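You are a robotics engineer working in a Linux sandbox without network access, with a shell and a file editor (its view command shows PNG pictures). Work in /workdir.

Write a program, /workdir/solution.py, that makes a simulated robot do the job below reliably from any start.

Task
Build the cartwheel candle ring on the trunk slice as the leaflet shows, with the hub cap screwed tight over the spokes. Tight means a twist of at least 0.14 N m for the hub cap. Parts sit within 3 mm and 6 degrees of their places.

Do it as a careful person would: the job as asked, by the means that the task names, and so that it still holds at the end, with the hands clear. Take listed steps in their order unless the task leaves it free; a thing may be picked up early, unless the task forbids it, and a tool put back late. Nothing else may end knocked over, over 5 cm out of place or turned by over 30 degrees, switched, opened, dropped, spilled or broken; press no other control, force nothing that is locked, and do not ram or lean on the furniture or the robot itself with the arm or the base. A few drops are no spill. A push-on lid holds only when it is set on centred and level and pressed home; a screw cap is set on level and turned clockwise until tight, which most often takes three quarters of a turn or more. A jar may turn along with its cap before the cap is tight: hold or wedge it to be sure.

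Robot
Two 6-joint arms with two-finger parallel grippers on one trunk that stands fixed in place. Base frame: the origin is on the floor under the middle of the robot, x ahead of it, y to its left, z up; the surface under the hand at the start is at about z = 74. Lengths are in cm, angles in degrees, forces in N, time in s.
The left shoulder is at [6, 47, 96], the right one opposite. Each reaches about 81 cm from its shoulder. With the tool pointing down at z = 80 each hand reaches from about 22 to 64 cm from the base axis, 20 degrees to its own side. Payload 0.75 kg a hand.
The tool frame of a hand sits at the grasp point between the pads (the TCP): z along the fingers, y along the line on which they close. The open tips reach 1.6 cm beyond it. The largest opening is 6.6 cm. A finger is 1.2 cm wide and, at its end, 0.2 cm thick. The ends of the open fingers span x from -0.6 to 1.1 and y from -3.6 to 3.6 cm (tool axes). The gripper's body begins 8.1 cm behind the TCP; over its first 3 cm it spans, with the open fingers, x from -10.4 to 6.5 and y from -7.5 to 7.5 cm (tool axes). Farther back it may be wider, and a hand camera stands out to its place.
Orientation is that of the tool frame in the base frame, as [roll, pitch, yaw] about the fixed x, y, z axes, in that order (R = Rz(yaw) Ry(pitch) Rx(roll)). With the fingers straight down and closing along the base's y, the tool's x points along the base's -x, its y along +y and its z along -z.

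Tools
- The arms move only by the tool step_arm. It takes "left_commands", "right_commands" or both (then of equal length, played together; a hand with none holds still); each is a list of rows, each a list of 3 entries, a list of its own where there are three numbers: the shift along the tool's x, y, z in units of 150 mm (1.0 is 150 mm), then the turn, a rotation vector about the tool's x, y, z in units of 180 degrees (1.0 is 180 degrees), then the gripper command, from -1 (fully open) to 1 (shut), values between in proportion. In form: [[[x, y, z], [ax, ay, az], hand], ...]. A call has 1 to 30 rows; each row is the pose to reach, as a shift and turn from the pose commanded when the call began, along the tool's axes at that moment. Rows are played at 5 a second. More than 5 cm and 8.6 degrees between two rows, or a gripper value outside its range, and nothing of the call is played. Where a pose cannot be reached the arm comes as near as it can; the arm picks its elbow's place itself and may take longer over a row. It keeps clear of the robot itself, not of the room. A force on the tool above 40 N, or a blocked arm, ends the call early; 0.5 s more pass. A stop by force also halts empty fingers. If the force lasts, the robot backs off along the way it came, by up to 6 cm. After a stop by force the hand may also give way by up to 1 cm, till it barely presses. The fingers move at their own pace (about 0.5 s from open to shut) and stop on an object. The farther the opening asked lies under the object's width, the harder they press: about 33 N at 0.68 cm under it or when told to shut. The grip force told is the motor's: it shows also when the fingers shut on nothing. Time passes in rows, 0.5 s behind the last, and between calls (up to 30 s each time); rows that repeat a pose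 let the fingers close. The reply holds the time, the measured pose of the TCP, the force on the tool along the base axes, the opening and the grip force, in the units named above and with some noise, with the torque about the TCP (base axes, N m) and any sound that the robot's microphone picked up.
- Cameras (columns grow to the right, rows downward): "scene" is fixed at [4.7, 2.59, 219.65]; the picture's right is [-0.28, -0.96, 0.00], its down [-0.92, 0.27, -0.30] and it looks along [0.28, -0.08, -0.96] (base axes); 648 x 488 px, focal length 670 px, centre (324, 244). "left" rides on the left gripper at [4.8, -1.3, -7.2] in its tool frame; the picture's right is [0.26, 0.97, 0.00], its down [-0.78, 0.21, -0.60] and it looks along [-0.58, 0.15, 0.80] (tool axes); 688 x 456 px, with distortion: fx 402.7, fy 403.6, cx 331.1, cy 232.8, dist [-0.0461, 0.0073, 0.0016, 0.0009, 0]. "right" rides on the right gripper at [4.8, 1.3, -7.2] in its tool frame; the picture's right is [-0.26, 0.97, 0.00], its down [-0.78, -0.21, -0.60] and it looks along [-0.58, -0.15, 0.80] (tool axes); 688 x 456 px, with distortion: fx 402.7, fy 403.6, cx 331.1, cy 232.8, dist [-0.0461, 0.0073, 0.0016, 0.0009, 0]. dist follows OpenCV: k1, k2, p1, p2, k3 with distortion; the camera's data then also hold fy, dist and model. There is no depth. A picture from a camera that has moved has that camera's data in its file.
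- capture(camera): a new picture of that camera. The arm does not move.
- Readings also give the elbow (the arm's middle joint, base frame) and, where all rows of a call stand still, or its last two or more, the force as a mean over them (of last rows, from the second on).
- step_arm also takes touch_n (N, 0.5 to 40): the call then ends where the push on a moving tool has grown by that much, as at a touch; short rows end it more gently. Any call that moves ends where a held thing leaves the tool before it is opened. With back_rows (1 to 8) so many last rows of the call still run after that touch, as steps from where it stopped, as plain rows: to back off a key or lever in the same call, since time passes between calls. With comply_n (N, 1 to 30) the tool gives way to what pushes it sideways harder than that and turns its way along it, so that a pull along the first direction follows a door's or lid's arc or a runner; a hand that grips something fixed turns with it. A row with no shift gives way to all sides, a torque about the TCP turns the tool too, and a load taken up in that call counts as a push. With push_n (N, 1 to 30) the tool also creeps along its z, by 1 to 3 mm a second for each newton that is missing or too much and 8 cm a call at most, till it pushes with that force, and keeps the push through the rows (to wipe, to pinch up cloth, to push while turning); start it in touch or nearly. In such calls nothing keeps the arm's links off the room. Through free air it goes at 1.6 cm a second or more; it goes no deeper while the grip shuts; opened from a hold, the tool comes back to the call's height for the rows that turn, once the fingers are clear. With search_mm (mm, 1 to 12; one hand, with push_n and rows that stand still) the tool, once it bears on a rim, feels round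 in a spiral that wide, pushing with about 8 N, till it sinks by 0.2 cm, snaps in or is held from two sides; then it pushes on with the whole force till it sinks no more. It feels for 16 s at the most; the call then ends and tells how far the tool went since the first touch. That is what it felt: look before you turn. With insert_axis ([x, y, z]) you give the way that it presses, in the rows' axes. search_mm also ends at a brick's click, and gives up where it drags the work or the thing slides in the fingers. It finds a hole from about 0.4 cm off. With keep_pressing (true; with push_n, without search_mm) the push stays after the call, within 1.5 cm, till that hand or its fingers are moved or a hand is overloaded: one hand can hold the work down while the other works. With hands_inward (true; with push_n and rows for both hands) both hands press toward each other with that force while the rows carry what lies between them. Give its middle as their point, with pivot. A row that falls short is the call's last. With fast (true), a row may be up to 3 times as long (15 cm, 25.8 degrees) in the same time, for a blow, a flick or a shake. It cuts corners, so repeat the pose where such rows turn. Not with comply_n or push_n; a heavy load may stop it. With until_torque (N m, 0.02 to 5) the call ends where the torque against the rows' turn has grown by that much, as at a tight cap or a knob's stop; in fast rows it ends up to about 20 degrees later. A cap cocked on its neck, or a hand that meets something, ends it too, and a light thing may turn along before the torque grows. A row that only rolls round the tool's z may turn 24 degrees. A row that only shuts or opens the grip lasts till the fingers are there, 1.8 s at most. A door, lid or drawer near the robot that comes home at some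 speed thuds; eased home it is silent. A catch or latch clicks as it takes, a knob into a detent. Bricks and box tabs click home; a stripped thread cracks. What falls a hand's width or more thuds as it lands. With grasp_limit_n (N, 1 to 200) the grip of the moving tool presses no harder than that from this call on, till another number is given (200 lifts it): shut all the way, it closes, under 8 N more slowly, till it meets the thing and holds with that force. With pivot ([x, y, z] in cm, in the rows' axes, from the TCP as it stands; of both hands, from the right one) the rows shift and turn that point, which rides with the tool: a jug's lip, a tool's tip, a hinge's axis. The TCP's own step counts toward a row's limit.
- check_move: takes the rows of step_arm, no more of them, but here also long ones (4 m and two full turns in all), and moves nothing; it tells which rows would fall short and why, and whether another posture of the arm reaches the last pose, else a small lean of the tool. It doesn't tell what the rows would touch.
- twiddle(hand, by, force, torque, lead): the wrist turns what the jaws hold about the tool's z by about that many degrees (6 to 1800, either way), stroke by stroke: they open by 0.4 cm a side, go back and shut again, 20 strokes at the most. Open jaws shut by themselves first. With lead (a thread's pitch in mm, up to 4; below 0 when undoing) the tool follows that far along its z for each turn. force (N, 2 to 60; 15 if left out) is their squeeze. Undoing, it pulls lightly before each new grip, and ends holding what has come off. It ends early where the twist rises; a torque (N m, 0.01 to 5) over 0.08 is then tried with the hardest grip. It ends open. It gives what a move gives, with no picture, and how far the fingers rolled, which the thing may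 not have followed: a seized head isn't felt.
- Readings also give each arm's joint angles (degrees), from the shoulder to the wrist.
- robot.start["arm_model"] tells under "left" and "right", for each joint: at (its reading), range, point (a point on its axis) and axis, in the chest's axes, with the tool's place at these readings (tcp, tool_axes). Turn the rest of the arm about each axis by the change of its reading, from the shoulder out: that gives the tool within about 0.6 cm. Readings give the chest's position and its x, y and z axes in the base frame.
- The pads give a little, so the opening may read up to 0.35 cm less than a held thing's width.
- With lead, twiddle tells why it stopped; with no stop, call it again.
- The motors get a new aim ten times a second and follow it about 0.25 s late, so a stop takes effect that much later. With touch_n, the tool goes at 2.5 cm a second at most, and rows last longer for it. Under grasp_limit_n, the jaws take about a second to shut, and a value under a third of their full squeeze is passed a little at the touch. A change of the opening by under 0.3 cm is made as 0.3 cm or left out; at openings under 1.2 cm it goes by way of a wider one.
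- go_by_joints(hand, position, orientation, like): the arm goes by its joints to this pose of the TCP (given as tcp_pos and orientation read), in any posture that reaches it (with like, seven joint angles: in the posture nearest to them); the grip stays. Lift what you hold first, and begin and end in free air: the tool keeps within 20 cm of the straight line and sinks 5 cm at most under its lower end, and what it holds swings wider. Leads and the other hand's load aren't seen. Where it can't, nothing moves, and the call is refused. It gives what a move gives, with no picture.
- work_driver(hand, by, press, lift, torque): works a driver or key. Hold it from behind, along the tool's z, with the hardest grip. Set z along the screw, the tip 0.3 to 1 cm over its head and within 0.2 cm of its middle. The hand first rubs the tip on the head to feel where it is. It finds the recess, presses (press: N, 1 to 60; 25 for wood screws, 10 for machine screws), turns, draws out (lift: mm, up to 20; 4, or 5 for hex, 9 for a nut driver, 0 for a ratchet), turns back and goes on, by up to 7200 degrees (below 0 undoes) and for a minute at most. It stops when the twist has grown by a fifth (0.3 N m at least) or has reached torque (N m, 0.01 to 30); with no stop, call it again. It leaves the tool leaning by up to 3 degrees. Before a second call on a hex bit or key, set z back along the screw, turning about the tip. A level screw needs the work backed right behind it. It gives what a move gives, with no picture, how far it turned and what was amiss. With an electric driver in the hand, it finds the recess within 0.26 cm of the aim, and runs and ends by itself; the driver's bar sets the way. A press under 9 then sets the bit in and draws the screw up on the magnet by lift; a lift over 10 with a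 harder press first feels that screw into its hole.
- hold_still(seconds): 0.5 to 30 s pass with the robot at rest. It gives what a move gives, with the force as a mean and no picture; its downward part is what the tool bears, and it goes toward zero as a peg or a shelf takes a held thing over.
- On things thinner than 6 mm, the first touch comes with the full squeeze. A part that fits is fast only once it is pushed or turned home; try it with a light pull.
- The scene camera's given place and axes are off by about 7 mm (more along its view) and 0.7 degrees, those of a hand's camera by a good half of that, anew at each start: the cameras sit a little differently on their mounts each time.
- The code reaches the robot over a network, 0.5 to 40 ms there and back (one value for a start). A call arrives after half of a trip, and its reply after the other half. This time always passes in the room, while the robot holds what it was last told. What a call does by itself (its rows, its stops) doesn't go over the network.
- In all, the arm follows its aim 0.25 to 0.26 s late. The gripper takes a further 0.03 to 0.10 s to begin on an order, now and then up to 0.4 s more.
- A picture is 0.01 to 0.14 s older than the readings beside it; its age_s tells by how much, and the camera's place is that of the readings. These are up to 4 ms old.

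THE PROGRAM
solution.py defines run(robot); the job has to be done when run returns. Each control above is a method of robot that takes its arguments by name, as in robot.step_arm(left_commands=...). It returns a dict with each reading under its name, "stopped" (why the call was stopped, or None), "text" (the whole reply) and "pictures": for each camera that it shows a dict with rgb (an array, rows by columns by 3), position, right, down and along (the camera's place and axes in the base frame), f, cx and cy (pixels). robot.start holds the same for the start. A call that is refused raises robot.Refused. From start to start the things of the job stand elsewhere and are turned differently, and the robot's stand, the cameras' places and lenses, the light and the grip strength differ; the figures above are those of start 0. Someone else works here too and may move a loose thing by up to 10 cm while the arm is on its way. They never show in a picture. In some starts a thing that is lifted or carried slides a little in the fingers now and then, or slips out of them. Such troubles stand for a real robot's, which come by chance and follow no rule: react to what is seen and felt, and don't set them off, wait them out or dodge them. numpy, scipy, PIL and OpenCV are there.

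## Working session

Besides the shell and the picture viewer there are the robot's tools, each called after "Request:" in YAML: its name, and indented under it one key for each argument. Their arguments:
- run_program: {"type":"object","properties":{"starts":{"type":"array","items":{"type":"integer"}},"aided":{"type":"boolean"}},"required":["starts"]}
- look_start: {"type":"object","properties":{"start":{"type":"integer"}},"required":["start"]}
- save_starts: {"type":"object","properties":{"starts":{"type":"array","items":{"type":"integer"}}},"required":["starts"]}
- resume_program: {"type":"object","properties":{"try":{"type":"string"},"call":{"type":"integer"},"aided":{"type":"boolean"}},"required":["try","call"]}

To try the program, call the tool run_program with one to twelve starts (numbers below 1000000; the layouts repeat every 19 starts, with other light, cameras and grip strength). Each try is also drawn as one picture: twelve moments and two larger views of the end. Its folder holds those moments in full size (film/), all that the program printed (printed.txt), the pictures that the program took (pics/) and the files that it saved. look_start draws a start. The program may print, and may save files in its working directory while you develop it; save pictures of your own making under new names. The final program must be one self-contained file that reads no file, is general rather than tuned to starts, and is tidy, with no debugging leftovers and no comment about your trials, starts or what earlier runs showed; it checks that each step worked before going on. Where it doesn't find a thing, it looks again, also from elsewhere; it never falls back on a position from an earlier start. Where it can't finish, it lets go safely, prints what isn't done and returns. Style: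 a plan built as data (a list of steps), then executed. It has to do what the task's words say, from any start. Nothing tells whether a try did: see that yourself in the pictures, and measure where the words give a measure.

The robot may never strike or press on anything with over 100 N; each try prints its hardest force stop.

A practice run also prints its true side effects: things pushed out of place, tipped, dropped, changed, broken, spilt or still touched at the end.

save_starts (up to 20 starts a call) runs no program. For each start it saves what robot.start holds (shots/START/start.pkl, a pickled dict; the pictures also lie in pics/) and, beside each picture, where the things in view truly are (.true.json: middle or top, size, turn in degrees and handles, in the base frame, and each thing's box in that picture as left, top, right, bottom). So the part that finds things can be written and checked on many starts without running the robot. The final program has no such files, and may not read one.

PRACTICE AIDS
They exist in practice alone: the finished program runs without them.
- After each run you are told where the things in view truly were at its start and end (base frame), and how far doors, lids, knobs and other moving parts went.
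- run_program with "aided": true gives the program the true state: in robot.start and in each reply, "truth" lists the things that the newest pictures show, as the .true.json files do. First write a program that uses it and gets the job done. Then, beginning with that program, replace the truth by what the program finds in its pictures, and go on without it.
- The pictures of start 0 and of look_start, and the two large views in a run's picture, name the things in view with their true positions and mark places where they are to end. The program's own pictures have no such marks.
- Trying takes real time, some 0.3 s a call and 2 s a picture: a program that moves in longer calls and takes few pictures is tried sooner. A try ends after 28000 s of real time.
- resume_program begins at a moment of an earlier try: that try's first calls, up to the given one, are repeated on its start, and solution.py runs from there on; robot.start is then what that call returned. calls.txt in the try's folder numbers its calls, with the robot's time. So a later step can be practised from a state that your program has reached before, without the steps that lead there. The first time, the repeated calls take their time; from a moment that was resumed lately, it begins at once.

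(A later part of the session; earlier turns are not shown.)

```bash
cd /workdir && cat src/g_handling.py
```

```text
# ---------------------------------------------------------------------------- handling

# Sideways offsets, in units of a part's play, for one try at a seat after another.
DITHER = np.array([[0, 0], [0, 0], [0, 1], [0, -1], [1.5, 0], [-1.5, 0], [1, 2], [-1, -2], [-1, 2], [1, -2]])
# The hub cap: the opening, the grip and half the wrist's stroke for running it down; two twists in N m.
KNOB_OPENING, KNOB_GRIP, STROKE, SNUG, TIGHT = 5.0, 22, 160, 0.12, 0.2


class Builder(Planner):
    """Takes parts up, sets them down and fits them, and pulls the slice to where it is needed."""

    def __init__(self, robot):
        super().__init__(robot)
        self.handled = None  # The kind of part last handled, and where to look for it if it goes astray.

    def pick(self, arm, part, transfer):
        _, thing, turn, grasp = transfer
        self.use(arm)
        arm.opening, self.handled = grasp.opening, (part, thing.pose[:3, 3])
        view = self.look_at(arm, thing.pose[:3, 3], 25, yaw=yaw_of(thing.pose @ frame(rz(turn)) @ grasp.pose), tilt=5)
        thing.quality /= 2
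        self.take_stock(arm, view)
        thing = self.identify(thing)
        over = thing.pose @ frame(rz(turn)) @ grasp.pose @ shift(x=0.8)
        rise = thing.outline()[:, 2].max() + 1.2 - move(over, PINCH)[2]
        self.travel(arm, self.calibration.solver(arm)(over @ shift(z=rise / over[2, 2] - 0.5)))
        self.measure_thing(arm, arm.snap(), thing)
        place = thing.pose @ frame(rz(turn))
        self.slide(arm, place @ grasp.pose)
        self.settle(arm, place @ grasp.pose, 0.12)
        self.loose.remove(thing)
        gap = untwist(inv(place @ grasp.pose) @ self.hand(arm)) * [1, 0, 1, 0, 1, 0]
        arm.grip(0.0, grasp_limit_n=part.force)
        if not self.holds(arm, part):
            raise Failure(f'the {part.shape.name} is not in the fingers')
        arm.load = Load(part.shape, inv(grasp.held @ twist(gap)), BETWEEN_FINGERS)
        self.slide(arm, shift(z=2.5) @ self.hand(arm))
        self.look(arm, SLIPS[2:])

    def identify(self, thing):
        """The present record of a thing, turned like the earlier one; fails if it lies elsewhere."""
        part = PARTS[thing.shape]
        for other in self.lying_about(part):
            change = inv(thing.pose) @ other.pose
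            turn = bearing(change[:, 0])
            telling = 0 if part.turns is ALL_ROUND else wrap(turn, 360 / len(part.turns))
            if norm(change[:2, 3]) < 1.5 and abs(telling) < 6:
                other.pose = other.pose @ frame(rz(telling - turn))
                return other
        raise Failure(f'the {thing.shape.name} lies elsewhere now')

    @staticmethod
    def holds(arm, part):
        return -0.6 < arm.width - part.width < 0.45

    def settle(self, arm, goal, tolerance, tries=3):
        """Repeats a move till the readings agree with it."""
        for _ in range(tries):
            gap = untwist(inv(goal) @ self.hand(arm))
            if norm(gap[:3]) < tolerance and norm(gap[3:]) < tolerance / 8:
                return
            self.slide(arm, goal)

    def release(self, arm, width):
        """Eases the arm, opens the fingers and draws them off along their own length."""
        self.drive(arm, [arm.joints])
        arm.load = None
        if arm.width > EMPTY:
            arm.grip(width + 1)
        self.slide(arm, shift(z=1) @ self.hand(arm) @ shift(z=-4.5), pace=1.5)

    def set_down(self, arm, spots=None):
        """Stands the held part on the first of some spots that is free and in reach, or lets go just over it."""
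        part = PARTS[arm.load.shape]
        for drop, spot in itertools.product((0, 0.4, 1, 2, 4), spots or self.free_spots(part)):
            hold = self.best_hold(arm, part, {0: shift(z=drop) @ spot}, inv(arm.load.pose), part.width + 1)
            thing = Thing(part.shape, spot @ frame(rz(hold[2])) if hold else spot, fallen=lean_of(spot) > 45)
            if not hold or any(other.gap(thing.outline()) < 1.5 for other in self.loose):
                continue
            self.travel(arm, self.calibration.solver(arm)(shift(z=CANDLE.height + 2) @ thing.pose @ inv(arm.load.pose)))
            with suppress(Failure):
                self.look(arm)
            for height in (0.8, -0.3):
                self.slide(arm, shift(z=drop + height) @ thing.pose @ inv(arm.load.pose), pace=height + 0.8)
            self.handled = part, spot[:3, 3]
            self.release(arm, part.width)
            self.loose.append(thing)
            self.take_stock(arm, self.look_at(arm, spot[:3, 3], 26))
            return
        raise Failure(f'there is no spot for the {part.shape.name}')

    def move_to(self, part, things, spots):
        """Moves one of some things to one of some spots, with whichever arm can; tells whether one could."""
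        for arm in self.arms_for(part):
            near = sorted(spots, key=lambda spot: max(norm(spot[:2, 3] - arm.shoulder[:2]), 60))
            places = dict(enumerate(near[:200 // len(part.turns)]))
            transfer = self.best_transfer(arm, part, things,
                                          lambda tool: self.best_hold(arm, part, places, tool, part.width + 1))
            if transfer:
                self.pick(arm, part, transfer)
                self.set_down(arm, near)
                return True
        return False

    def take_for_seat(self, part, things, dearest=np.inf, arm=None):
        """Picks up one of some things in such a way that it can go into a seat; tells whether it could."""
        arm = arm or self.arms[part.side]
        transfer = self.best_transfer(arm, part, things, lambda tool: self.best_seat(arm, part, tool))
        if transfer and transfer.cost < dearest:
            self.pick(arm, part, transfer)
            return True
        return False

    def move_aside(self, things, lane=()):
        return any(self.move_to(PARTS[thing.shape], [thing], self.free_spots(PARTS[thing.shape], thing, lane))
                   for thing in sorted(things, key=lambda thing: -thing.shape.height))

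    def pull_slice(self, part, fixed=frozenset()):
        """Pulls the slice a stride nearer to a part's arm, or first uses up or moves what lies in the way."""
        arm, goal = self.best_pull(part, fixed)
        blockers, lane = self.in_the_way(goal), self.lane(goal)
        if blockers:
            if not (self.take_for_seat(part, [thing for thing in blockers if thing.shape is part.shape], dearest=6)
                    or self.move_aside(blockers, lane)
                    or self.move_aside(self.hindrances(PARTS[blockers[0].shape], blockers[:1]), lane)):
                self.pull_slice(part, fixed.union(blockers))
        else:
            self.drag(arm, goal)

    def make_room(self, things):
        """Draws the slice away from one of some things that lies right beside it; tells whether it could."""
        here = self.wheel[:2, 3]
        crowded = [thing for thing in things if -1.5 < self.gaps_to_slice(thing, here)[0] < 2.5]
        for turn, thing, arm in itertools.product((0, 25, -25, 50, -50), crowded, self.arms.values()):
            goal = here + 4 * rz(bearing(here - thing.pose[:2, 3]) + turn)[:2, 0]
            if self.may_lie_at(goal) and not self.in_the_way(goal) and self.stud_hold(arm, goal) \
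                    and abs(unit(goal - here) @ unit(arm.shoulder[:2] - here)) > 0.7:
                self.drag(arm, goal)
                return True
        return False

    def drag(self, arm, goal):
        """Takes the slice by its stud and draws it a stride toward a place."""
        grasp = self.stud_hold(arm, goal)
        self.use(arm)
        arm.opening = grasp.opening
        self.travel(arm, self.calibration.solver(arm)(self.wheel @ grasp.pose @ shift(z=-5)))
        before = self.wheel[:2, 3]
        if not self.measure_wheel(arm, arm.snap()) or norm(self.wheel[:2, 3] - before) > 1:
            raise Failure('the slice has been moved')
        self.slide(arm, self.wheel @ grasp.pose)
        self.settle(arm, self.wheel @ grasp.pose, 0.1)
        arm.grip(0.0, grasp_limit_n=200)
        self.haul(arm, goal - self.wheel[:2, 3])
        self.release(arm, 1.4)
        self.check_wheel(arm)

    def haul(self, arm, way):
        """Drags the slice by its stud, no farther at a time than the stud can creep between the pads.

        The aim runs ahead by as much as the arm gives under the drag, which is most across its reach.
        """
        start, direction = self.hand(arm), unit(way)
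        radial = unit(start[:2, 3] - arm.shoulder[:2])
        stride = min(norm(way), 2.6 / max(abs(direction @ [-start[1, 1], start[0, 1]]), 0.35))
        lead = 6 * direction - 5 * (direction @ radial) * radial
        with suppress(Failure):
            self.slide(arm, shift(*stride * direction + lead, -0.5) @ start)
        moved = (self.hand(arm) - start)[:2, 3] if arm.width > EMPTY else stride * direction / 2
        self.calibration.unsettle(1, 4, shift(*moved) @ self.wheel)

    def misfit(self, arm, seat):
        """How far each foot of the held part lies off its place in a seat, in the seat's frame."""
        feet = arm.load.shape.feet
        return move(inv(self.wheel @ seat) @ self.hand(arm) @ arm.load.pose, feet) - feet

    def inspect(self, arm, part, seat, strict=False):
        """Measures the held part and the wheel; where the wheel hardly shows, it is checked from above."""
        if not self.measure_wheel(arm, self.look(arm), strict):
            joints, before = arm.joints, self.wheel
            self.check_wheel(arm)
            if norm((self.wheel - before)[:2, 3]) > 0.6:
                return False
            self.travel(arm, joints)
        if arm.slack(self.calibration.solver(arm)(self.over_seat(arm, seat, 0, 0, part.entry))) < 0.5:
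            raise Failure(f'the {part.shape.name} has slipped too far to reach its seat')
        return True

    def over_seat(self, arm, seat, *offset):
        return self.wheel @ seat @ shift(*offset) @ inv(arm.load.pose)

    def lower(self, arm, part, seat, offset):
        """Aims the held part at a seat and presses it down; tells whether it went in."""
        def height():
            return self.misfit(arm, seat)[:, 2].max()

        for leeway in (1.5, 2, 3):
            self.slide(arm, self.over_seat(arm, seat, *offset, part.entry + 0.4), pace=0.2)
            miss = self.misfit(arm, seat)[:, :2] - offset
            if abs(miss).max() < leeway * part.play or leeway == 3:
                break
            self.slide(arm, self.over_seat(arm, seat, *offset, part.entry + 1.2))
        self.push_on(arm, (self.wheel @ seat)[:3, :3] @ [*-miss.mean(0) / 2, part.entry - 0.55 - height()], 0.2)
        with suppress(Failure):
            self.look(arm)
        if height() > part.entry - 0.2:
            return False
        for _ in range(2):
            self.push_on(arm, (0, 0, -0.25 - height()), 0.4)
            if height() < 0.25 or part is HUB_CAP:
                return True
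        with suppress(Failure):
            self.look(arm)
        return height() < 0.4 * part.entry

    def insert(self, arm, part, seat):
        """Brings the held part into a seat, aiming anew where it lands on the edge; False if the slice has moved."""
        self.travel(arm, self.calibration.solver(arm)(self.over_seat(arm, seat, 0, 0, part.entry + 1.8)))
        if not self.inspect(arm, part, seat, strict=True):
            return False
        for offset in DITHER * part.play:
            self.slide(arm, self.over_seat(arm, seat, *offset, part.entry + 1.1))
            if not self.inspect(arm, part, seat):
                return False
            if self.lower(arm, part, seat, offset):
                return True
        raise Failure(f'the {part.shape.name} does not go into its seat')

    def take_knob(self, arm, height, force):
        """Grips the cap's knob with the wrist turned far back and the axis of its roll on the stud."""
        def over(height, roll):
            spindle = self.wheel @ frame(downward(0), (0, 0, WHEEL_HEIGHT + height))
            return np.r_[self.calibration.solver(arm)(spindle @ inv(self.calibration.spindle(arm)))[:5], roll]

        if norm((self.hand(arm) - self.wheel)[:3, 3]) > 7:
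            arm.opening = KNOB_OPENING
            self.travel(arm, over(6, -STROKE))
        else:
            self.drive(arm, [arm.joints])
            arm.grip(KNOB_OPENING)
            self.drive(arm, [over(3.9, arm.joints[5])])
            arm.roll(-STROKE, 22)
        view, before = arm.snap(), self.wheel
        view.hide(CAP, inv(self.calibration.camera(arm, view.joints)) @ self.wheel @ self.seated[CAP, 0][1])
        if not self.measure_wheel(arm, view) or norm((self.wheel - before)[:2, 3]) > 1:
            raise Failure('the slice has been moved')
        self.drive(arm, [over(height, -STROKE)], pace=0.4)
        arm.grip(0.0, grasp_limit_n=force)
        if not self.holds(arm, HUB_CAP):
            raise Failure('the knob of the hub cap is not in the fingers')

    def is_seated(self, arm, shape, seat):
        """Whether a look from some side shows a part in a seat; one that has snagged is noted as fallen."""
        arm.opening, shown = OPEN, False
        others = [(kind, pose) for kind, pose in Wheel(self.seated.values()).pieces if norm((pose - seat)[:3, 3]) > 1]
        yaw = bearing((self.wheel @ seat)[:, 0]) if shape.snags else yaw_of(self.hand(arm))
        for turn in (0, -80, 80):
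            target = move(self.wheel @ seat, np.array([0, 0, shape.height / 2]))
            view = self.look_at(arm, target, 19, yaw=yaw + turn, tilt=5)
            if not self.measure_wheel(arm, view):
                self.check_wheel(arm)
                continue
            wheel = inv(self.calibration.camera(arm, view.joints)) @ self.wheel
            for snag, patch in shape.snags:
                if view.share(shape.colour, move(wheel @ seat, patch)) > 0.6:
                    self.note_fallen(shape, self.wheel @ seat @ snag)
                    return False
            fit = view.fit(shape, wheel @ seat, spread(0.1, 0.2, 1.5, 1),
                           [(kind, wheel @ pose) for kind, pose in others])
            gap = untwist(inv(wheel @ seat) @ fit.pose)
            shown |= (view.filled(shape, wheel @ seat) and fit.score > LEAST_CLOSE_FIT
                      and norm(gap[:3]) < shape.doubt and np.degrees(norm(gap[3:5])) < 4)
            if shown and not shape.snags:
                break
        return shown

    def make_handy(self, part, things):
        """Moves a thing to where it can be taken with a grasp that suits a seat; tells whether it could."""
        arm = self.arms[part.side]
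        grasp = next((grasp for grasp in part.grasps if self.best_seat(arm, part, grasp.held)), None)
        if not grasp:
            return False
        spots = (spot for spot in self.free_spots(part, things[0] if len(things) == 1 else None)
                 if self.best_hold(arm, part, {0: spot}, grasp.held, grasp.opening))
        return self.move_to(part, things, list(itertools.islice(spots, 100)))

    def hunt(self, arm, part, place):
        """Looks from three sides for a part that has gone astray near a place, even into a seat."""
        target, sightings = np.r_[place[:2], self.table + 3], []
        arm.opening = OPEN
        for turn in (0, -75, 75):
            with suppress(NoViewpoint):
                view = self.look_at(arm, target, 30, yaw=bearing(target - arm.shoulder) + turn, tilt=-5, above=16)
                self.measure_wheel(arm, view)
                self.take_stock(arm, view)
                sightings.append((view, self.calibration.camera(arm, view.joints)))
        for view, camera in sightings:
            self.forget_gone(view, camera)
        for index in self.open_seats(part):
            seat = part.seats[index] @ shift(z=part.thread)
            if any(view.filled(part.shape, inv(camera) @ self.wheel @ seat) for view, camera in sightings) \
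                    and self.is_seated(arm, part.shape, seat):
                self.seated[part.shape, index] = part.shape, seat
        pose = self.locate_fallen(part.shape, target, sightings) if self.missing(part) and sightings else None
        if pose is not None:
            self.note_fallen(part.shape, pose)

    def seek(self, part):
        """Looks for a part all over the table, and then for a fallen one on the wheel and elsewhere."""
        arms, count = self.arms_for(part), len(self.seated)
        searches = [(self.survey, arms[0], 40), (self.hunt, arms[0], part, self.wheel[:3, 3]),
                    (self.survey, arms[1], 40)]
        searches += [(self.hunt, arm, part, spot) for arm in arms for spot in SURVEYS[arm.side]]
        for search, *arguments in searches:
            search(*arguments)
            if self.lying_about(part) or len(self.seated) > count:
                return
        raise Hopeless(f'no {part.shape.name} is to be found')

    def pick_up_fallen(self, part, thing):
        """Takes a fallen thing for a seat, stands it on the table, or first turns a lying candle crosswise."""
        if thing.shape is part.shape and any(self.take_for_seat(part, [thing], arm=arm) for arm in self.arms_for(part)):
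            return True
        return self.move_aside([thing]) or thing.shape is CANDLE and self.move_to(
            CANDLES, [thing], self.free_spots(CANDLES, thing, attitude=CROSSWISE))

    def fetch(self, part):
        """Takes up a part so that it can go into a seat, or else does one thing to that end."""
        things = self.lying_about(part)
        if any(self.pick_up_fallen(part, thing) for thing in self.loose if thing.fallen):
            return
        if not things:
            self.seek(part)
        elif self.beyond_reach(part) > 0:
            if not (part is RIMS and len(things) > 1 and self.take_for_seat(part, things, dearest=6)):
                self.pull_slice(part)
        elif not (self.take_for_seat(part, things) or self.make_handy(part, things)
                  or self.move_aside(self.hindrances(part, things)) or self.make_room(things)):
            self.pull_slice(part)

    def advance(self, part):
        """Does the next thing toward having one more part of a kind in its seat."""
        arm = self.active
        if not arm.load:
            return self.fetch(part)
        hold = self.best_seat(arm, part, inv(arm.load.pose))
        if not hold:
            return self.set_down(arm)
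        _, index, turn = hold
        seat = part.seats[index] @ frame(rz(turn))
        if not self.insert(arm, part, seat):
            return
        self.handled = part, (self.wheel @ seat)[:3, 3]
        self.release(arm, part.width)
        seat = seat @ shift(z=part.thread)
        if not self.is_seated(arm, part.shape, seat):
            raise Failure(f'the {part.shape.name} does not sit right')
        self.seated[part.shape, index] = part.shape, seat

    def clear_hand(self):
        """Brings the working hand up clear, and stands a part that it still holds on the table."""
        arm = self.active
        if arm.load and arm.width < EMPTY:
            self.handled, arm.load = (PARTS[arm.load.shape], self.hand(arm)[:3, 3]), None
        if not arm.load:
            arm.grip(max(arm.width + 1, 3))
        if self.hand(arm)[2, 3] < self.table + 14:
            self.slide(arm, shift(z=3) @ self.hand(arm) @ shift(z=-2))
        if arm.load:
            with suppress(Failure):
                self.check_wheel(arm)
            self.set_down(arm)

    def recover(self):
        self.clear_hand()
        if self.wheel[0, 3]:
            self.check_wheel(self.active)
        if self.handled:
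            part, place = self.handled
            for place in [place] + [self.wheel[:3, 3]] * int(norm((place - self.wheel[:3, 3])[:2]) > 10):
                if self.missing(part):
                    self.hunt(self.active, part, place)

    def give_up(self):
        """Lets go and draws the arm clear; what cannot be set down properly is lowered till it touches."""
        arm = self.active
        with suppress(Failure):
            self.clear_hand()
        if arm.load:
            with suppress(Failure):
                self.slide(arm, shift(z=self.table - self.hand(arm)[2, 3]) @ self.hand(arm), touch_n=10)
            with suppress(Failure):
                self.release(arm, arm.width)
        with suppress(Failure):
            self.park(arm)

    # The steps of the plan

    def prepare(self):
        for side in ('right', 'left'):
            self.arms[side].jump(self.arms[side].inverse(self.parking(self.arms[side])))
        self.find_wheel(self.arms['left'])
        for side in ('left', 'right'):
            self.calibrate(self.arms[side])

    def find_parts(self):
        for side in ('right', 'left'):
            self.survey(self.arms[side])

    def fit(self, part, count):
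        """Goes on till so many parts of a kind sit in their seats."""
        for _ in range(24):
            if len(part.seats) - len(self.open_seats(part)) >= count:
                return
            self.advance(part)
        raise Hopeless(f'no {part.shape.name} can be brought to its seat')

    def tighten(self):
        """Turns the cap down stroke by stroke, till it is snug and then resists a slow turn as well."""
        arm, snug = self.arms[HUB_CAP.side], False
        self.use(arm)
        for _ in range(12):
            self.take_knob(arm, *((2.6, 200) if snug else (3.05, KNOB_GRIP)))
            if not snug:
                snug = not arm.roll(STROKE, 12, until_torque=SNUG)
            elif arm.roll(40 - STROKE, 1.5, until_torque=TIGHT):
                snug = False
            elif self.holds(arm, HUB_CAP):
                self.release(arm, HUB_CAP.width)
                if self.is_seated(arm, CAP, HUB_CAP.seats[0]):
                    self.seated[CAP, 0] = CAP, HUB_CAP.seats[0]
                    return
        raise Failure('the hub cap does not get tight on its seat')

    def finish(self):
        """Looks once more at the candles, which alone are not held down, and draws the hand clear."""
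        for key in [key for key in self.seated if key[0] is CANDLE]:
            if not self.is_seated(self.active, *self.seated[key]):
                del self.seated[key]
        self.fit(CANDLES, len(CANDLES.seats))
        self.park(self.active)
```

```bash
cd /workdir && cat src/e_bench.py src/f_planning.py
```

```text
# ---------------------------------------------------------------------------- the bench

PLATFORM_FRONT, PLATFORM_TOP = 19.0, 84.0
LEAST_FIT = {RIM: 0.4, SPOKE: 0.4, CAP: 0.22, CANDLE: 0.35}
LEAST_CLOSE_FIT, LEAST_WHEEL_FIT, LEAST_LOCK, LEAST_FILL = 0.2, 0.23, 0.35, 0.4
SURVEYS = {'left': [(28, 12), (28, 36), (46, 42), (46, 24), (64, 40), (66, 20)],
           'right': [(28, -8), (27, -30), (30, -54), (46, -56), (44, -38), (46, -20), (64, -18), (66, -36), (64, -54)]}
# Views of the slice, as (turn, tilt, distance).
CALIBRATION_VIEWS = ((0, 0, 32), (55, 10, 26), (25, -20, 24), (-20, 20, 26), (-55, -5, 22), (0, -10, 17))
BETWEEN_FINGERS = np.array([0, -0.15, 1])
# Ways in which a held part may have moved: (trust, slide along the pads, tip between them, sideways, twirl).
SLIPS = ((1.0, 0.002, 0.02, 0.002, 0.02), (0.9, 0.02, 6, 0.002, 0.02), (0.85, 0.08, 0.8, 0.06, 0.6),
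         (0.72, 0.35, 5, 0.05, 1.5), (0.66, 0.7, 14, 0.05, 5))

# A held part: its pose in the tool's frame, and the camera's clearest line of sight past it.
Load = namedtuple('Load', 'shape pose sight')


class Thing:
    """A loose part: its shape, its pose, how well the best picture showed it, and whether it fell there."""

    def __init__(self, shape, pose, quality=0.0, fallen=False):
        self.shape, self.pose, self.quality, self.fallen = shape, pose, quality, fallen

    def outline(self):
        return move(self.pose, self.shape.outline())

    def gap(self, points):
        return distance_from([(self.shape, self.pose)], points, 9).min()


class Bench:
    """What is known of the table and the things on it, and the ways to look and move there."""

    def __init__(self, robot):
        self.robot = robot
        self.arms = {side: Arm(robot, side) for side in ('left', 'right')}
        self.calibration = Calibration()
        self.active, self.leaflet = self.arms['left'], None
        self.loose, self.seated = [], {}
        self.green = np.zeros(BENCH.shape[:2], bool)
        self.extent = np.array([[40.0, -55.0], [60.0, 40.0]])  # Corners of what is known to be table.

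    @property
    def table(self):
        return self.wheel[2, 3] - SLICE.thickness

    @property
    def wheel(self):
        return self.calibration.wheel()

    def hand(self, arm):
        return self.calibration.hand(arm, arm.joints)

    def things(self):
        return self.loose + [self.leaflet] * bool(self.leaflet)

    def obstacles(self):
        pieces = [(shape, self.wheel @ pose) for shape, pose in Wheel(self.seated.values()).pieces]
        return pieces + [(thing.shape, thing.pose) for thing in self.things()]

    # Moving

    def room(self, poses, balls, obstacles, floor=0.0):
        """The least gap between balls that ride with the tool, at some poses, and anything else."""
        points = np.array([move(pose, balls[:, :3]) for pose in poses])
        x, y, z = np.moveaxis(points, -1, 0)
        gaps = [distance_from(obstacles, points, 8), z - self.table - floor, y - self.extent[0, 1],
                np.maximum(x - PLATFORM_FRONT, z - PLATFORM_TOP)]
        return (np.minimum.reduce(gaps) - balls[:, 3]).min()

    def balls(self, arm):
        balls = Fingers(max(arm.width, arm.opening)).balls()
        if arm.load:
            points = move(arm.load.pose, arm.load.shape.outline())
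            balls = np.vstack([balls, np.c_[points, np.full(len(points), 0.3)]])
        return balls

    def use(self, arm):
        """Makes an arm the working one, with the other out of its way."""
        if self.active is not arm:
            self.park(self.active)
        self.active = arm

    def park(self, arm):
        self.travel(arm, arm.inverse(self.parking(arm)))

    @staticmethod
    def parking(arm):
        return frame(downward(0), (37, 42 * arm.outward, 105))

    def drive(self, arm, route, **options):
        if not arm.go(route, **options):
            raise Failure(f'the {arm.side} arm was stopped: {arm.stop}')
        if arm.load and arm.width < EMPTY:
            raise Failure(f'the {arm.load.shape.name} has slipped out')

    def ways(self, arm, goal):
        """Routes to joint angles: ever higher ones, then such that turn the wrist out in the open."""
        solve, ends = self.calibration.solver(arm), (self.hand(arm), self.calibration.hand(arm, goal))
        clearing = solve(frame(downward(0), (42, 28 * arm.outward, self.table + 24)))
        for detour, rise in itertools.product((False, True), (0, 2, 4, 6, 8, 10, 12, 15, 18, 22, 27)):
            height = min(end[2, 3] for end in ends) + rise
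            first, last = [solve(shift(z=max(height - end[2, 3], 0)) @ end) for end in ends]
            yield [first] + [np.r_[clearing[:5], end[5]] for end in (first, last) if detour] + [last]

    def travel(self, arm, goal):
        """Goes to joint angles on the first route that stays clear of everything, and above the candles."""
        balls, obstacles = self.balls(arm), self.obstacles()
        for way in self.ways(arm, goal):
            poses = [self.calibration.hand(arm, joints) for start, end in zip(way, way[1:])
                     for joints in np.linspace(start, end, 3 + int(abs(end - start).max() / 3))]
            least = min(1.2, self.room([poses[0], poses[-1]], balls, []) - 0.3)
            if self.room(poses, balls, obstacles, floor=CANDLE.height + 0.5 - least) > least > -1:
                break
        else:
            raise Failure(f'no free way for the {arm.side} arm')
        route = [arm.joints, *way, goal]
        self.drive(arm, [joints for joints, before in zip(route[1:-1], route)
                         if min(abs(joints - before).max(), abs(joints - goal).max()) > 0.5] + [goal])
        if abs(arm.joints - goal).max() > 3:
            arm.jump(arm.aim_for(goal, goal))

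    def slide(self, arm, goal, pace=1.0, **options):
        """Moves the tool to a pose along a straight line."""
        solve, start = self.calibration.solver(arm), self.hand(arm)
        step = untwist(inv(start) @ goal)
        parts = np.linspace(0, 1, 2 + int(norm(step[:3]) / 2))[1:]
        self.drive(arm, [solve(start @ twist(part * step)) for part in parts], pace=pace, **options)

    def push_on(self, arm, step, pace):
        """Carries a move on by a step, from the aim and not from the readings: the joints keep their lag."""
        solve, start = self.calibration.solver(arm), self.hand(arm)
        aim = arm.aim + solve(shift(*step) @ start) - solve(start)
        if not arm.play(arm.rows_between(arm.aim, aim, pace) + [aim]):
            raise Failure(f'the {arm.side} arm was stopped: {arm.stop}')

    def viewpoint(self, arm, target, distance, yaw=None, tilt=10.0, above=11.0):
        """Joint angles at which the camera has a point in clear view, in about the attitude asked."""
        solve, balls, obstacles = self.calibration.solver(arm), self.balls(arm), self.obstacles()
        yaw = bearing(target - arm.shoulder) if yaw is None else yaw
        changes = lattice(np.arange(-180, 180, 15), np.arange(-70, 40, 7), [1, 1.25, 1.55, 1.9])
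        costs = abs(changes[:, 0]) / 25 + abs(changes[:, 1]) / 12 + (changes[:, 2] - 1) * 6
        for turn, tip, farther in changes[np.argsort(costs)]:
            axes = downward(yaw + turn, tilt + tip)
            sight = move(inv(arm.fingers), (arm.load.sight if arm.load else BETWEEN_FINGERS) * distance * farther)
            pose = frame(axes, target - axes @ sight)
            if pose[2, 3] > self.table + above and arm.slack(solve(pose)) > 3 \
                    and self.room([pose], balls, obstacles, floor=CANDLE.height - 1) > 2:
                return solve(pose)
        raise NoViewpoint(f'the {arm.side} arm finds no place to look from')

    def look(self, arm, slips=SLIPS):
        """Takes a picture; a held part is measured in it and then masked out."""
        view = arm.snap()
        if arm.load:
            self.measure_load(arm, view, slips)
            view.hide(arm.load.shape, arm.fingers @ arm.load.pose)
            arm.load = arm.load._replace(sight=view.clearest())
        return view

    def look_at(self, arm, target, distance, **attitude):
        self.use(arm)
        self.travel(arm, self.viewpoint(arm, np.array(target, float), distance, **attitude))
        return self.look(arm)

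    # The slice

    def measure_wheel(self, arm, view, strict=False):
        """Calibrates on the wheel and tells whether it was there; unless strict, a glimpse of its top will do."""
        expected, scope = self.calibration.predict(arm, view.joints)
        wheel = Wheel(self.seated.values())
        if len(view.visible_edges(wheel, expected)) < 45:
            top = move(expected, at_heights(np.vstack([circle(radius, 90) for radius in (10, 12, 14)]), 0))
            return not strict and view.share('table', top) < 0.35 * view.share('seen', top) + 0.01
        fit = view.fit(wheel, expected, 2 * scope + spread(0.1, 0.05, 0.1, 0.4))
        if fit.score < 0.33:
            fit = max(fit, view.fit(wheel, expected, 2 * scope + spread(1.2, 0.1, 0.2, 4)), key=lambda fit: fit.score)
        if fit.score > LEAST_WHEEL_FIT:
            self.calibration.update(arm, view.joints, fit)
        return fit.score > LEAST_WHEEL_FIT

    def find_wheel(self, arm):
        """Searches for the slice, wherever it lies and however it is turned."""
        known = self.wheel[:2, 3] if self.wheel[0, 3] else (46, 0)
        for x, y in (known, (44, 14), (44, -14), (60, 0), (50, 30), (50, -30)):
            with suppress(NoViewpoint):
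                view = self.look_at(arm, (x, y, self.table), 42, tilt=5, above=24)
                camera = self.calibration.camera(arm, view.joints)
                self.note_leaflet(view, camera)
                for _, place in view.search(SLICE, camera, self.wheel[2, 3], 0.5)[:1]:
                    if self.lock_wheel(arm, self.look_at(arm, place[:3, 3], 34, tilt=5, above=18)):
                        return
        raise Failure('the trunk slice is not to be seen')

    def lock_wheel(self, arm, view):
        """Fits the wheel in rounds; the last tells apart the turns at which the hub looks the same."""
        camera, wheel = self.calibration.camera(arm, view.joints), Wheel(self.seated.values())
        for _, place in view.search(SLICE, camera, self.wheel[2, 3], 0.5)[:2]:
            pose = inv(camera) @ frame(self.wheel[:3, :3], place[:3, 3])
            for turns, scope in ((range(-60, 60, 10), spread(1.6, 1.2, 2.5, 5)),
                                 (range(-32, 33, 8), spread(0.6, 0.8, 2, 4)),
                                 (range(0, 360, 60), spread(0.1, 0.1, 0.3, 0.5))):
                fit = max((view.fit(wheel, pose @ frame(rz(turn)), scope) for turn in turns),
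                          key=lambda fit: fit.support)
                pose = fit.pose
            if fit.score > LEAST_LOCK:
                self.calibration.unsettle(5, 10, camera @ pose)
                self.calibration.predict(arm, view.joints)
                self.calibration.update(arm, view.joints, fit)
                return True
        return False

    def check_wheel(self, arm):
        """Measures the wheel from above, and searches for it if it has moved."""
        arm.opening = arm.opening if arm.load else OPEN
        if not self.measure_wheel(arm, self.look_at(arm, self.wheel[:3, 3], 24, tilt=5, above=14)):
            self.find_wheel(arm)

    def calibrate(self, arm):
        """Looks at the slice in several attitudes, and measures the fingers against it."""
        fingers = []
        for turn, tilt, distance in CALIBRATION_VIEWS:
            self.use(arm)
            target = self.wheel[:3, 3]
            yaw = bearing(target - arm.shoulder) + turn
            self.travel(arm, self.viewpoint(arm, target, distance, yaw, tilt, above=13))
            view = arm.snap(0)
            fingers.append(view.fit(Fingers(arm.width), inv(arm.mount), spread(0.4, 0.45, 0.35, 0.35)))
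            arm.fingers = max(fingers, key=lambda fit: fit.support).pose
            view.mask([move(arm.fingers, hull) for hull in Fingers(arm.width).hulls()], 6)
            if not self.measure_wheel(arm, view):
                self.find_wheel(arm)

    # Loose parts

    def survey(self, arm, turn=0):
        for x, y in SURVEYS[arm.side]:
            with suppress(NoViewpoint):
                target = np.array([x, y, self.table])
                view = self.look_at(arm, target, 36, yaw=bearing(target - arm.shoulder) + turn, tilt=12, above=20)
                self.map_table(view.bench('table', self.calibration.camera(arm, view.joints), self.table) > 0.5)
                self.take_stock(arm, view)

    def map_table(self, green):
        self.green |= ndimage.binary_opening(green, iterations=3)
        patches = ndimage.label(ndimage.binary_dilation(self.green, iterations=2))[0] * self.green
        top = patches == np.bincount(patches[self.green], minlength=1).argmax()
        xs, ys = BENCH[top.sum(1) > 40, 0, 0], BENCH[0, top.sum(0) > 25, 1]
        if self.green.any() and len(xs) and len(ys):
            self.extent = np.array([np.minimum([40, -55], [xs[0], ys[0]]), np.maximum([60, 40], [xs[-1], ys[-1]])])

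    def note_leaflet(self, view, camera):
        """Keeps the sighting of the leaflet that shows the most of its sides."""
        for score, place in view.search(LEAFLET, camera, self.table, 0.72)[:1]:
            fit = view.fit(LEAFLET, inv(camera) @ place, np.diag(np.r_[0.7, 2.5, 0.1, np.radians([0.2, 0.2, 2])] ** 2))
            quality = score + fit.information[1, 1] / (fit.information[1, 1] + 1000) * (fit.score > 0.4)
            if not self.leaflet or quality > self.leaflet.quality:
                self.leaflet = Thing(LEAFLET, levelled(camera @ fit.pose), quality)

    def forget_gone(self, view, camera):
        self.loose = [thing for thing in self.loose
                      if view.share('table', move(inv(camera) @ thing.pose, thing.shape.core)) < 0.45]

    def take_stock(self, arm, view):
        """Forgets the things whose places a view shows bare, and notes those that it shows."""
        camera = self.calibration.camera(arm, view.joints)
        self.forget_gone(view, camera)
        self.note_leaflet(view, camera)
        for shape, least in LEAST_FIT.items():
            for score, place in view.search(shape, camera, self.table, 0.8):
                fit = view.fit(shape, inv(camera) @ place, spread(0.35, 0.2, 0.15, 2.5))
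                if fit.score > least:
                    seen = view.share('seen', move(fit.pose, shape.outline()))
                    quality = score * fit.score * seen ** 2 / (20 + norm(fit.pose[:3, 3]))
                    self.note(Thing(shape, levelled(camera @ fit.pose), quality))

    def note(self, thing):
        """Adds a thing, unless it overlaps the slice or one that was seen better."""
        outline = thing.outline()
        rivals = [other for other in self.loose
                  if min(other.gap(outline), thing.gap(other.outline())) < -0.02
                  or norm(other.pose[:2, 3] - thing.pose[:2, 3]) < 1]
        on_slice = norm(outline[:, :2] - self.wheel[:2, 3], axis=1).min() < SLICE.radius - 1.5
        if not on_slice and all(other.quality < thing.quality for other in rivals):
            self.loose = [other for other in self.loose if other not in rivals] + [thing]

    def note_fallen(self, shape, pose):
        self.loose = [thing for thing in self.loose if norm((thing.pose - pose)[:3, 3]) > 1.5]
        self.loose.append(Thing(shape, pose, np.inf, fallen=True))

    def locate_fallen(self, shape, place, sightings):
        """The pose of an unknown part near a place, however it lies, from several (view, camera)."""
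        obstacles, corner = self.obstacles(), np.r_[place[:2] - 20, self.table]
        for (view, camera), (kind, pose) in itertools.product(sightings, obstacles):
            if kind is shape:
                view.hide(kind, inv(camera) @ pose)
        cells = corner + CELL * np.moveaxis(np.indices((100, 100, 32)), 0, -1)
        shown, seen = [sum(view.shows(colour, move(inv(camera), cells.reshape(100, -1, 3)))
                           for view, camera in sightings) for colour in (shape.colour, 'seen')]
        density = (shown / np.maximum(seen, 2)).reshape(cells.shape[:3]) ** 2
        gaps, (x, _, z) = distance_from(obstacles, cells[density > 0], 9), cells[density > 0].T
        to_rest = np.minimum(gaps, np.where(x > self.extent[0, 0] - 1, z - self.table, np.inf))
        density[density > 0] *= (gaps > 0) & (to_rest < shape.height + 2)
        found = [(0.0, None)]
        for _ in range(3):
            fill, pose = fullest_pose(shape, density, corner)
            if fill < LEAST_FILL:
                break
            fits = [self.fit_from_all_sides(shape, guess, sightings) for guess in shape.lookalikes(pose)]
            found += [(fill * score, fitted) for score, fitted in fits if score > LEAST_CLOSE_FIT]
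            density[density > 0] *= shape.distance(move(inv(pose), cells[density > 0])) > 1.5
        return max(found, key=lambda fit: fit[0])[1]

    def fit_from_all_sides(self, shape, pose, sightings):
        """Fits a shape in one picture after another; gives its mean score and its pose."""
        scope, scores = spread(0.4, 0.4, 4, 4), []
        for view, camera in sightings * 2:
            others = [(kind, inv(camera) @ other) for kind, other in self.obstacles()]
            fit = view.fit(shape, inv(camera) @ pose, scope + spread(0.08, 0.08, 0.3, 0.3), others)
            if fit.score > LEAST_CLOSE_FIT:
                pose, scope = camera @ fit.pose, inv(inv(scope) + fit.information / 20)
            scores.append(fit.score)
        return np.mean(scores[len(sightings):]), pose

    def measure_thing(self, arm, view, thing):
        """Refines a thing's pose from close by; fails if it no longer lies where it was seen."""
        camera = self.calibration.camera(arm, view.joints)
        others = [(shape, inv(camera) @ pose) for shape, pose in self.obstacles() if pose is not thing.pose]
        fit = view.fit(thing.shape, inv(camera) @ thing.pose, spread(0.4, 0.25, 1 if thing.fallen else 0.15, 2), others)
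        if fit.score < LEAST_CLOSE_FIT or view.share('table', move(fit.pose, thing.shape.core)) > 0.2:
            self.loose.remove(thing)
            raise Failure(f'the {thing.shape.name} has been moved')
        thing.pose = camera @ fit.pose if thing.fallen else levelled(camera @ fit.pose)

    def measure_load(self, arm, view, slips):
        """Measures how the held part sits in the fingers, trusting a small slip more than a large one."""
        shape, pose, _ = arm.load
        pivot, fits = adjoint(inv(pose) @ shift(*PINCH)), []
        for trust, slide, tip, sideways, twirl in slips:
            twirl = min(twirl, shape.twirl)
            scope = np.diag(np.r_[slide, sideways, slide, np.radians([twirl, tip, twirl])] ** 2)
            fit = view.fit(shape, arm.fingers @ pose, pivot @ scope @ pivot.T)
            fits.append(fit._replace(support=trust * fit.support))
        fit = max(fits, key=lambda fit: fit.support)
        if fit.score < LEAST_CLOSE_FIT:
            raise Failure(f'the {shape.name} is not to be made out in the fingers')
        arm.load = arm.load._replace(pose=inv(arm.fingers) @ fit.pose)


# ---------------------------------------------------------------------------- grasps

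# pose: the tool's, in the part's frame, as the fingers come; held: the same once they have shut.
Grasp = namedtuple('Grasp', 'cost opening pose held')
# width and force: of the grip. entry: how far over its seat the part first meets something.
# thread: how far over it the part rests till it is screwed down. play: how far off it may be and
# still go in. reach: from the shoulder, for an easy seat.
Part = namedtuple('Part', 'shape side width force entry thread play reach turns seats grasps')
Transfer = namedtuple('Transfer', 'cost thing turn grasp')


def grasps(opening, tips, tilts, offsets=(0,), yaws=(0,), skews=(0,), pinch=PINCH):
    """Grasps with the fingertips at the height tips, the most upright ones first."""
    found = []
    for tilt, offset, yaw, skew in lattice(tilts, offsets, yaws, skews):
        height = tips + 0.35 * np.cos(np.radians(tilt)) + 0.5 * abs(np.sin(np.radians(tilt)))
        pose, held = [frame(downward(yaw + turn, tilt), rz(yaw) @ [offset, 0, height]) @ shift(*-pinch)
                      for turn in (skew, 0)]
        cost = (tilt / 22) ** 2 + 1.2 * abs(offset - offsets[0]) + (3 + abs(skew) / 10 if skew else 0)
        found += [Grasp(cost + 4 * less, opening + abs(skew) / 25 - less, pose, held) for less in (0, 0.8)]
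    return sorted(found, key=lambda grasp: grasp.cost)


TILTS = range(-48, 41, 8)
ALL_ROUND = range(0, 360, 15)
CROSSWISE = frame(rz(90) @ ry(90), (0, -CANDLE.height / 2, CANDLE.radius))  # A candle lying on its side.
CUPS = [frame(rz(90 + 120 * k)) @ shift(CUP_CIRCLE) for k in range(3)]
RIMS = Part(RIM, 'left', 2.97, 200, 1.75, 0, 0.12, 70, (0,), CUPS, grasps(4.8, 2.6, TILTS, yaws=ALL_ROUND))
SPOKES = Part(SPOKE, 'right', 1.2, 200, 1.22, 0, 0.05, 57.5, (0, 180),
              [frame(rz(60 * k)) @ shift(6.79, 0, SLOT_FLOOR) for k in range(6)],
              grasps(3.0, 0.2, TILTS, offsets=(-2.2, -1.6, -0.9), skews=(0, -25, 25, -48, 48)))
HUB_CAP = Part(CAP, 'right', 3.2, 200, 1.25, 0.45, 0.06, 58, ALL_ROUND, [shift(z=WHEEL_HEIGHT)],
               grasps(5.2, 0.75, TILTS, pinch=PINCH * [0, 1, 1]))
CANDLES = Part(CANDLE, 'right', 2.2, 25, 1.8, 0, 0.08, 71, ALL_ROUND, [cup @ shift(z=WHEEL_HEIGHT) for cup in CUPS],
               grasps(4.6, 2.4, [*range(-88, 9, 8), *range(48, 89, 8)]))
PARTS = {part.shape: part for part in (RIMS, SPOKES, HUB_CAP, CANDLES)}
# Tilted fingers reach a little past the stud, which then stands well between the pads.
STUD_GRASPS = [grasp for tilt in range(-56, 17, 8)
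               for grasp in grasps(2.6, WHEEL_HEIGHT + 0.15, [tilt], offsets=[-tilt / 80], yaws=ALL_ROUND)]


class Planner(Bench):
    """Chooses parts, grasps and places that an arm can reach and where its gripper has room."""

    def arms_for(self, part):
        return sorted(self.arms.values(), key=lambda arm: arm.side != part.side)

    def lying_about(self, part):
        return [thing for thing in self.loose if thing.shape is part.shape]

    def missing(self, part):
        """Whether fewer parts of a kind are known than there are seats left for them."""
        return len(self.lying_about(part)) < len(self.open_seats(part))

    def open_seats(self, part):
        return [k for k in range(len(part.seats)) if (part.shape, k) not in self.seated]

    def seat_poses(self, part):
        return {k: self.wheel @ part.seats[k] for k in self.open_seats(part)}

    def best_hold(self, arm, part, places, tool, opening, upright=False):
        """The cheapest (cost, key, turn) for having the tool at a part in one of some places."""
        solve, holds = self.calibration.solver(arm), []
        for (key, place), turn in itertools.product(places.items(), part.turns):
            pose = place @ frame(rz(turn)) @ tool
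            joints = solve(pose)
            slack = min(arm.slack(joints), arm.slack(solve(shift(z=part.entry + 2) @ pose)))
            if slack > 2 and not (upright and lean_of(pose) < 176):
                holds.append((max(8 - slack, 0) ** 2 / 12 + abs(joints[5]) / 150 + abs(joints[3]) / 60
                              + norm(place[:2, 3] - self.wheel[:2, 3]) / 25, key, turn, pose))
        balls, obstacles = Fingers(opening).balls(), self.obstacles()
        for cost, key, turn, pose in sorted(holds, key=lambda hold: hold[0]):
            others = [piece for piece in obstacles if piece[1] is not places[key]]
            floor = min(places[key][2, 3] - self.table, 0)
            if self.room([pose, pose @ shift(z=-2), pose @ shift(z=-5)], balls, others, floor) > 0.02:
                return cost, key, turn
        return None

    def best_seat(self, arm, part, tool):
        return self.best_hold(arm, part, self.seat_poses(part), tool, part.width + 1, upright=part is HUB_CAP)

    def best_transfer(self, arm, part, things, destination):
        """The best way to take one of some things so that destination(tool) finds a hold for it."""
        best, places = None, {thing: thing.pose for thing in things}
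        for grasp in part.grasps:
            if best and grasp.cost + 1 > best.cost:
                break
            end = destination(grasp.held)
            start = end and self.best_hold(arm, part, places, grasp.pose, grasp.opening)
            if start and (not best or grasp.cost + start[0] + end[0] < best.cost):
                best = Transfer(grasp.cost + start[0] + end[0], start[1], start[2], grasp)
        return best

    def free_spots(self, part, apart=None, lane=(), attitude=np.eye(4)):
        """Poses on the bare table, handy for a part's arm and off the slice's lane; the best first."""
        shoulder, outline, spots = self.arms[part.side].shoulder[:2], part.shape.outline()[::3], []
        others = [(thing.shape, thing.pose) for thing in self.things() if thing is not apart]
        others += [(SLICE, shift(*place, self.table + 9)) for place in (self.wheel[:2, 3], *lane)]
        low, high = self.extent + [[3, 9], [-3, -3]]
        for place in lattice(np.arange(low[0], high[0], 3.5), np.arange(low[1], high[1], 3.5)):
            reach = norm(place - shoulder)
            for turn in part.shape.turns[::9] if 32 < reach < 60 else ():
                pose = frame(rz(bearing(place - shoulder) + turn), (*place, self.table)) @ attitude
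                points = move(pose, outline)
                gap = distance_from(others, points, 9).min()
                if gap > 2 and (low < points[:, :2]).all() and (points[:, :2] < high).all():
                    spots.append((abs(reach - 46) / 4 - gap, pose))
        return [pose for _, pose in sorted(spots, key=lambda spot: spot[0])]

    def stud_hold(self, arm, goal):
        """A grasp of the stud for pulling the slice to a place, best with a pad squarely behind it."""
        solve, obstacles = self.calibration.solver(arm), self.obstacles()
        way, holds = shift(*goal - self.wheel[:2, 3]), []
        for grasp in STUD_GRASPS:
            ends = [solve(offset @ self.wheel @ grasp.pose) for offset in (np.eye(4), shift(z=2), way)]
            slack = min(map(arm.slack, ends))
            if slack > 0.5:
                along_pads = np.cross(way[:3, 3], (self.wheel @ grasp.pose)[:3, 1])[2] / (norm(way[:3, 3]) + 1e-6)
                holds.append((grasp.cost + max(8 - slack, 0) ** 2 / 12 + abs(ends[0][5]) / 150
                              + 7 * along_pads ** 2, grasp))
        for _, grasp in sorted(holds, key=lambda hold: hold[0]):
            if self.room([self.wheel @ grasp.pose], Fingers(grasp.opening).balls(), obstacles) > 0.02:
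                return grasp
        return None

    def lane(self, goal):
        return np.linspace(self.wheel[:2, 3], goal, 6)

    def gaps_to_slice(self, thing, goal):
        """The gap between a thing and the slice, at stations of the slice's way to a place."""
        return norm(thing.outline()[:, None, :2] - self.lane(goal), axis=2).min(0) - SLICE.radius

    def in_the_way(self, goal):
        """The things that the slice would touch on its way to a place, or come too near to grasp."""
        gaps = {thing: self.gaps_to_slice(thing, goal) for thing in self.loose}
        return [thing for thing, gap in gaps.items() if gap.min() < min(gap[0] - 0.2, 2.8)]

    def may_lie_at(self, goal):
        """Whether a place is no nearer than the slice may come to the table's edge and the robot."""
        return goal[0] >= min(self.wheel[0, 3], max(self.extent[0, 0] + 12, PLATFORM_FRONT + SLICE.radius + 1))

    def hindrances(self, part, things):
        """The loose things without one of which some arm could grasp one of the things."""
        places, loose, found = {thing: thing.pose for thing in things}, self.loose, []
        for other in loose:
            if other not in things and min(other.gap(thing.outline()) for thing in things) < 9:
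                self.loose = [thing for thing in loose if thing is not other]
                if any(self.best_hold(arm, part, places, grasp.pose, grasp.opening)
                       for arm in self.arms.values() for grasp in part.grasps):
                    found.append(other)
        self.loose = loose
        return found

    def beyond_reach(self, part, step=(0, 0)):
        """How much too far from its arm a part's farthest seat would be if the slice made a step."""
        seats = list(self.seat_poses(part).values()) if part in (RIMS, CANDLES) else [self.wheel]
        return max(norm(seat[:2, 3] + step - self.arms[part.side].shoulder[:2]) for seat in seats) - part.reach

    def best_pull(self, part, fixed):
        """The arm, and the place, clear of some fixed things, for pulling the slice into a part's reach."""
        here, shoulder = self.wheel[:2, 3], self.arms[part.side].shoulder[:2]
        pulls = []
        for step in lattice(np.arange(-20, 0.1), np.arange(-20, 20.1)):
            gain = norm(here - shoulder) - norm(here + step - shoulder)
            if gain > 1.5 and self.may_lie_at(here + step):
                blockers = self.in_the_way(here + step)
                cost = 3 * max(self.beyond_reach(part, step) + 1.5, 0) + 2 * norm(step) - gain + 4 * len(blockers)
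                pulls += [(cost, here + step)] * fixed.isdisjoint(blockers)
        for arm in self.arms_for(part):
            if self.stud_hold(arm, here):
                for _, goal in sorted(pulls, key=lambda pull: pull[0]):
                    if unit(goal - here) @ unit(arm.shoulder[:2] - here) > 0.7 and self.stud_hold(arm, goal):
                        return arm, goal
        raise Failure(f'the slice cannot be brought within reach for a {part.shape.name}')
```

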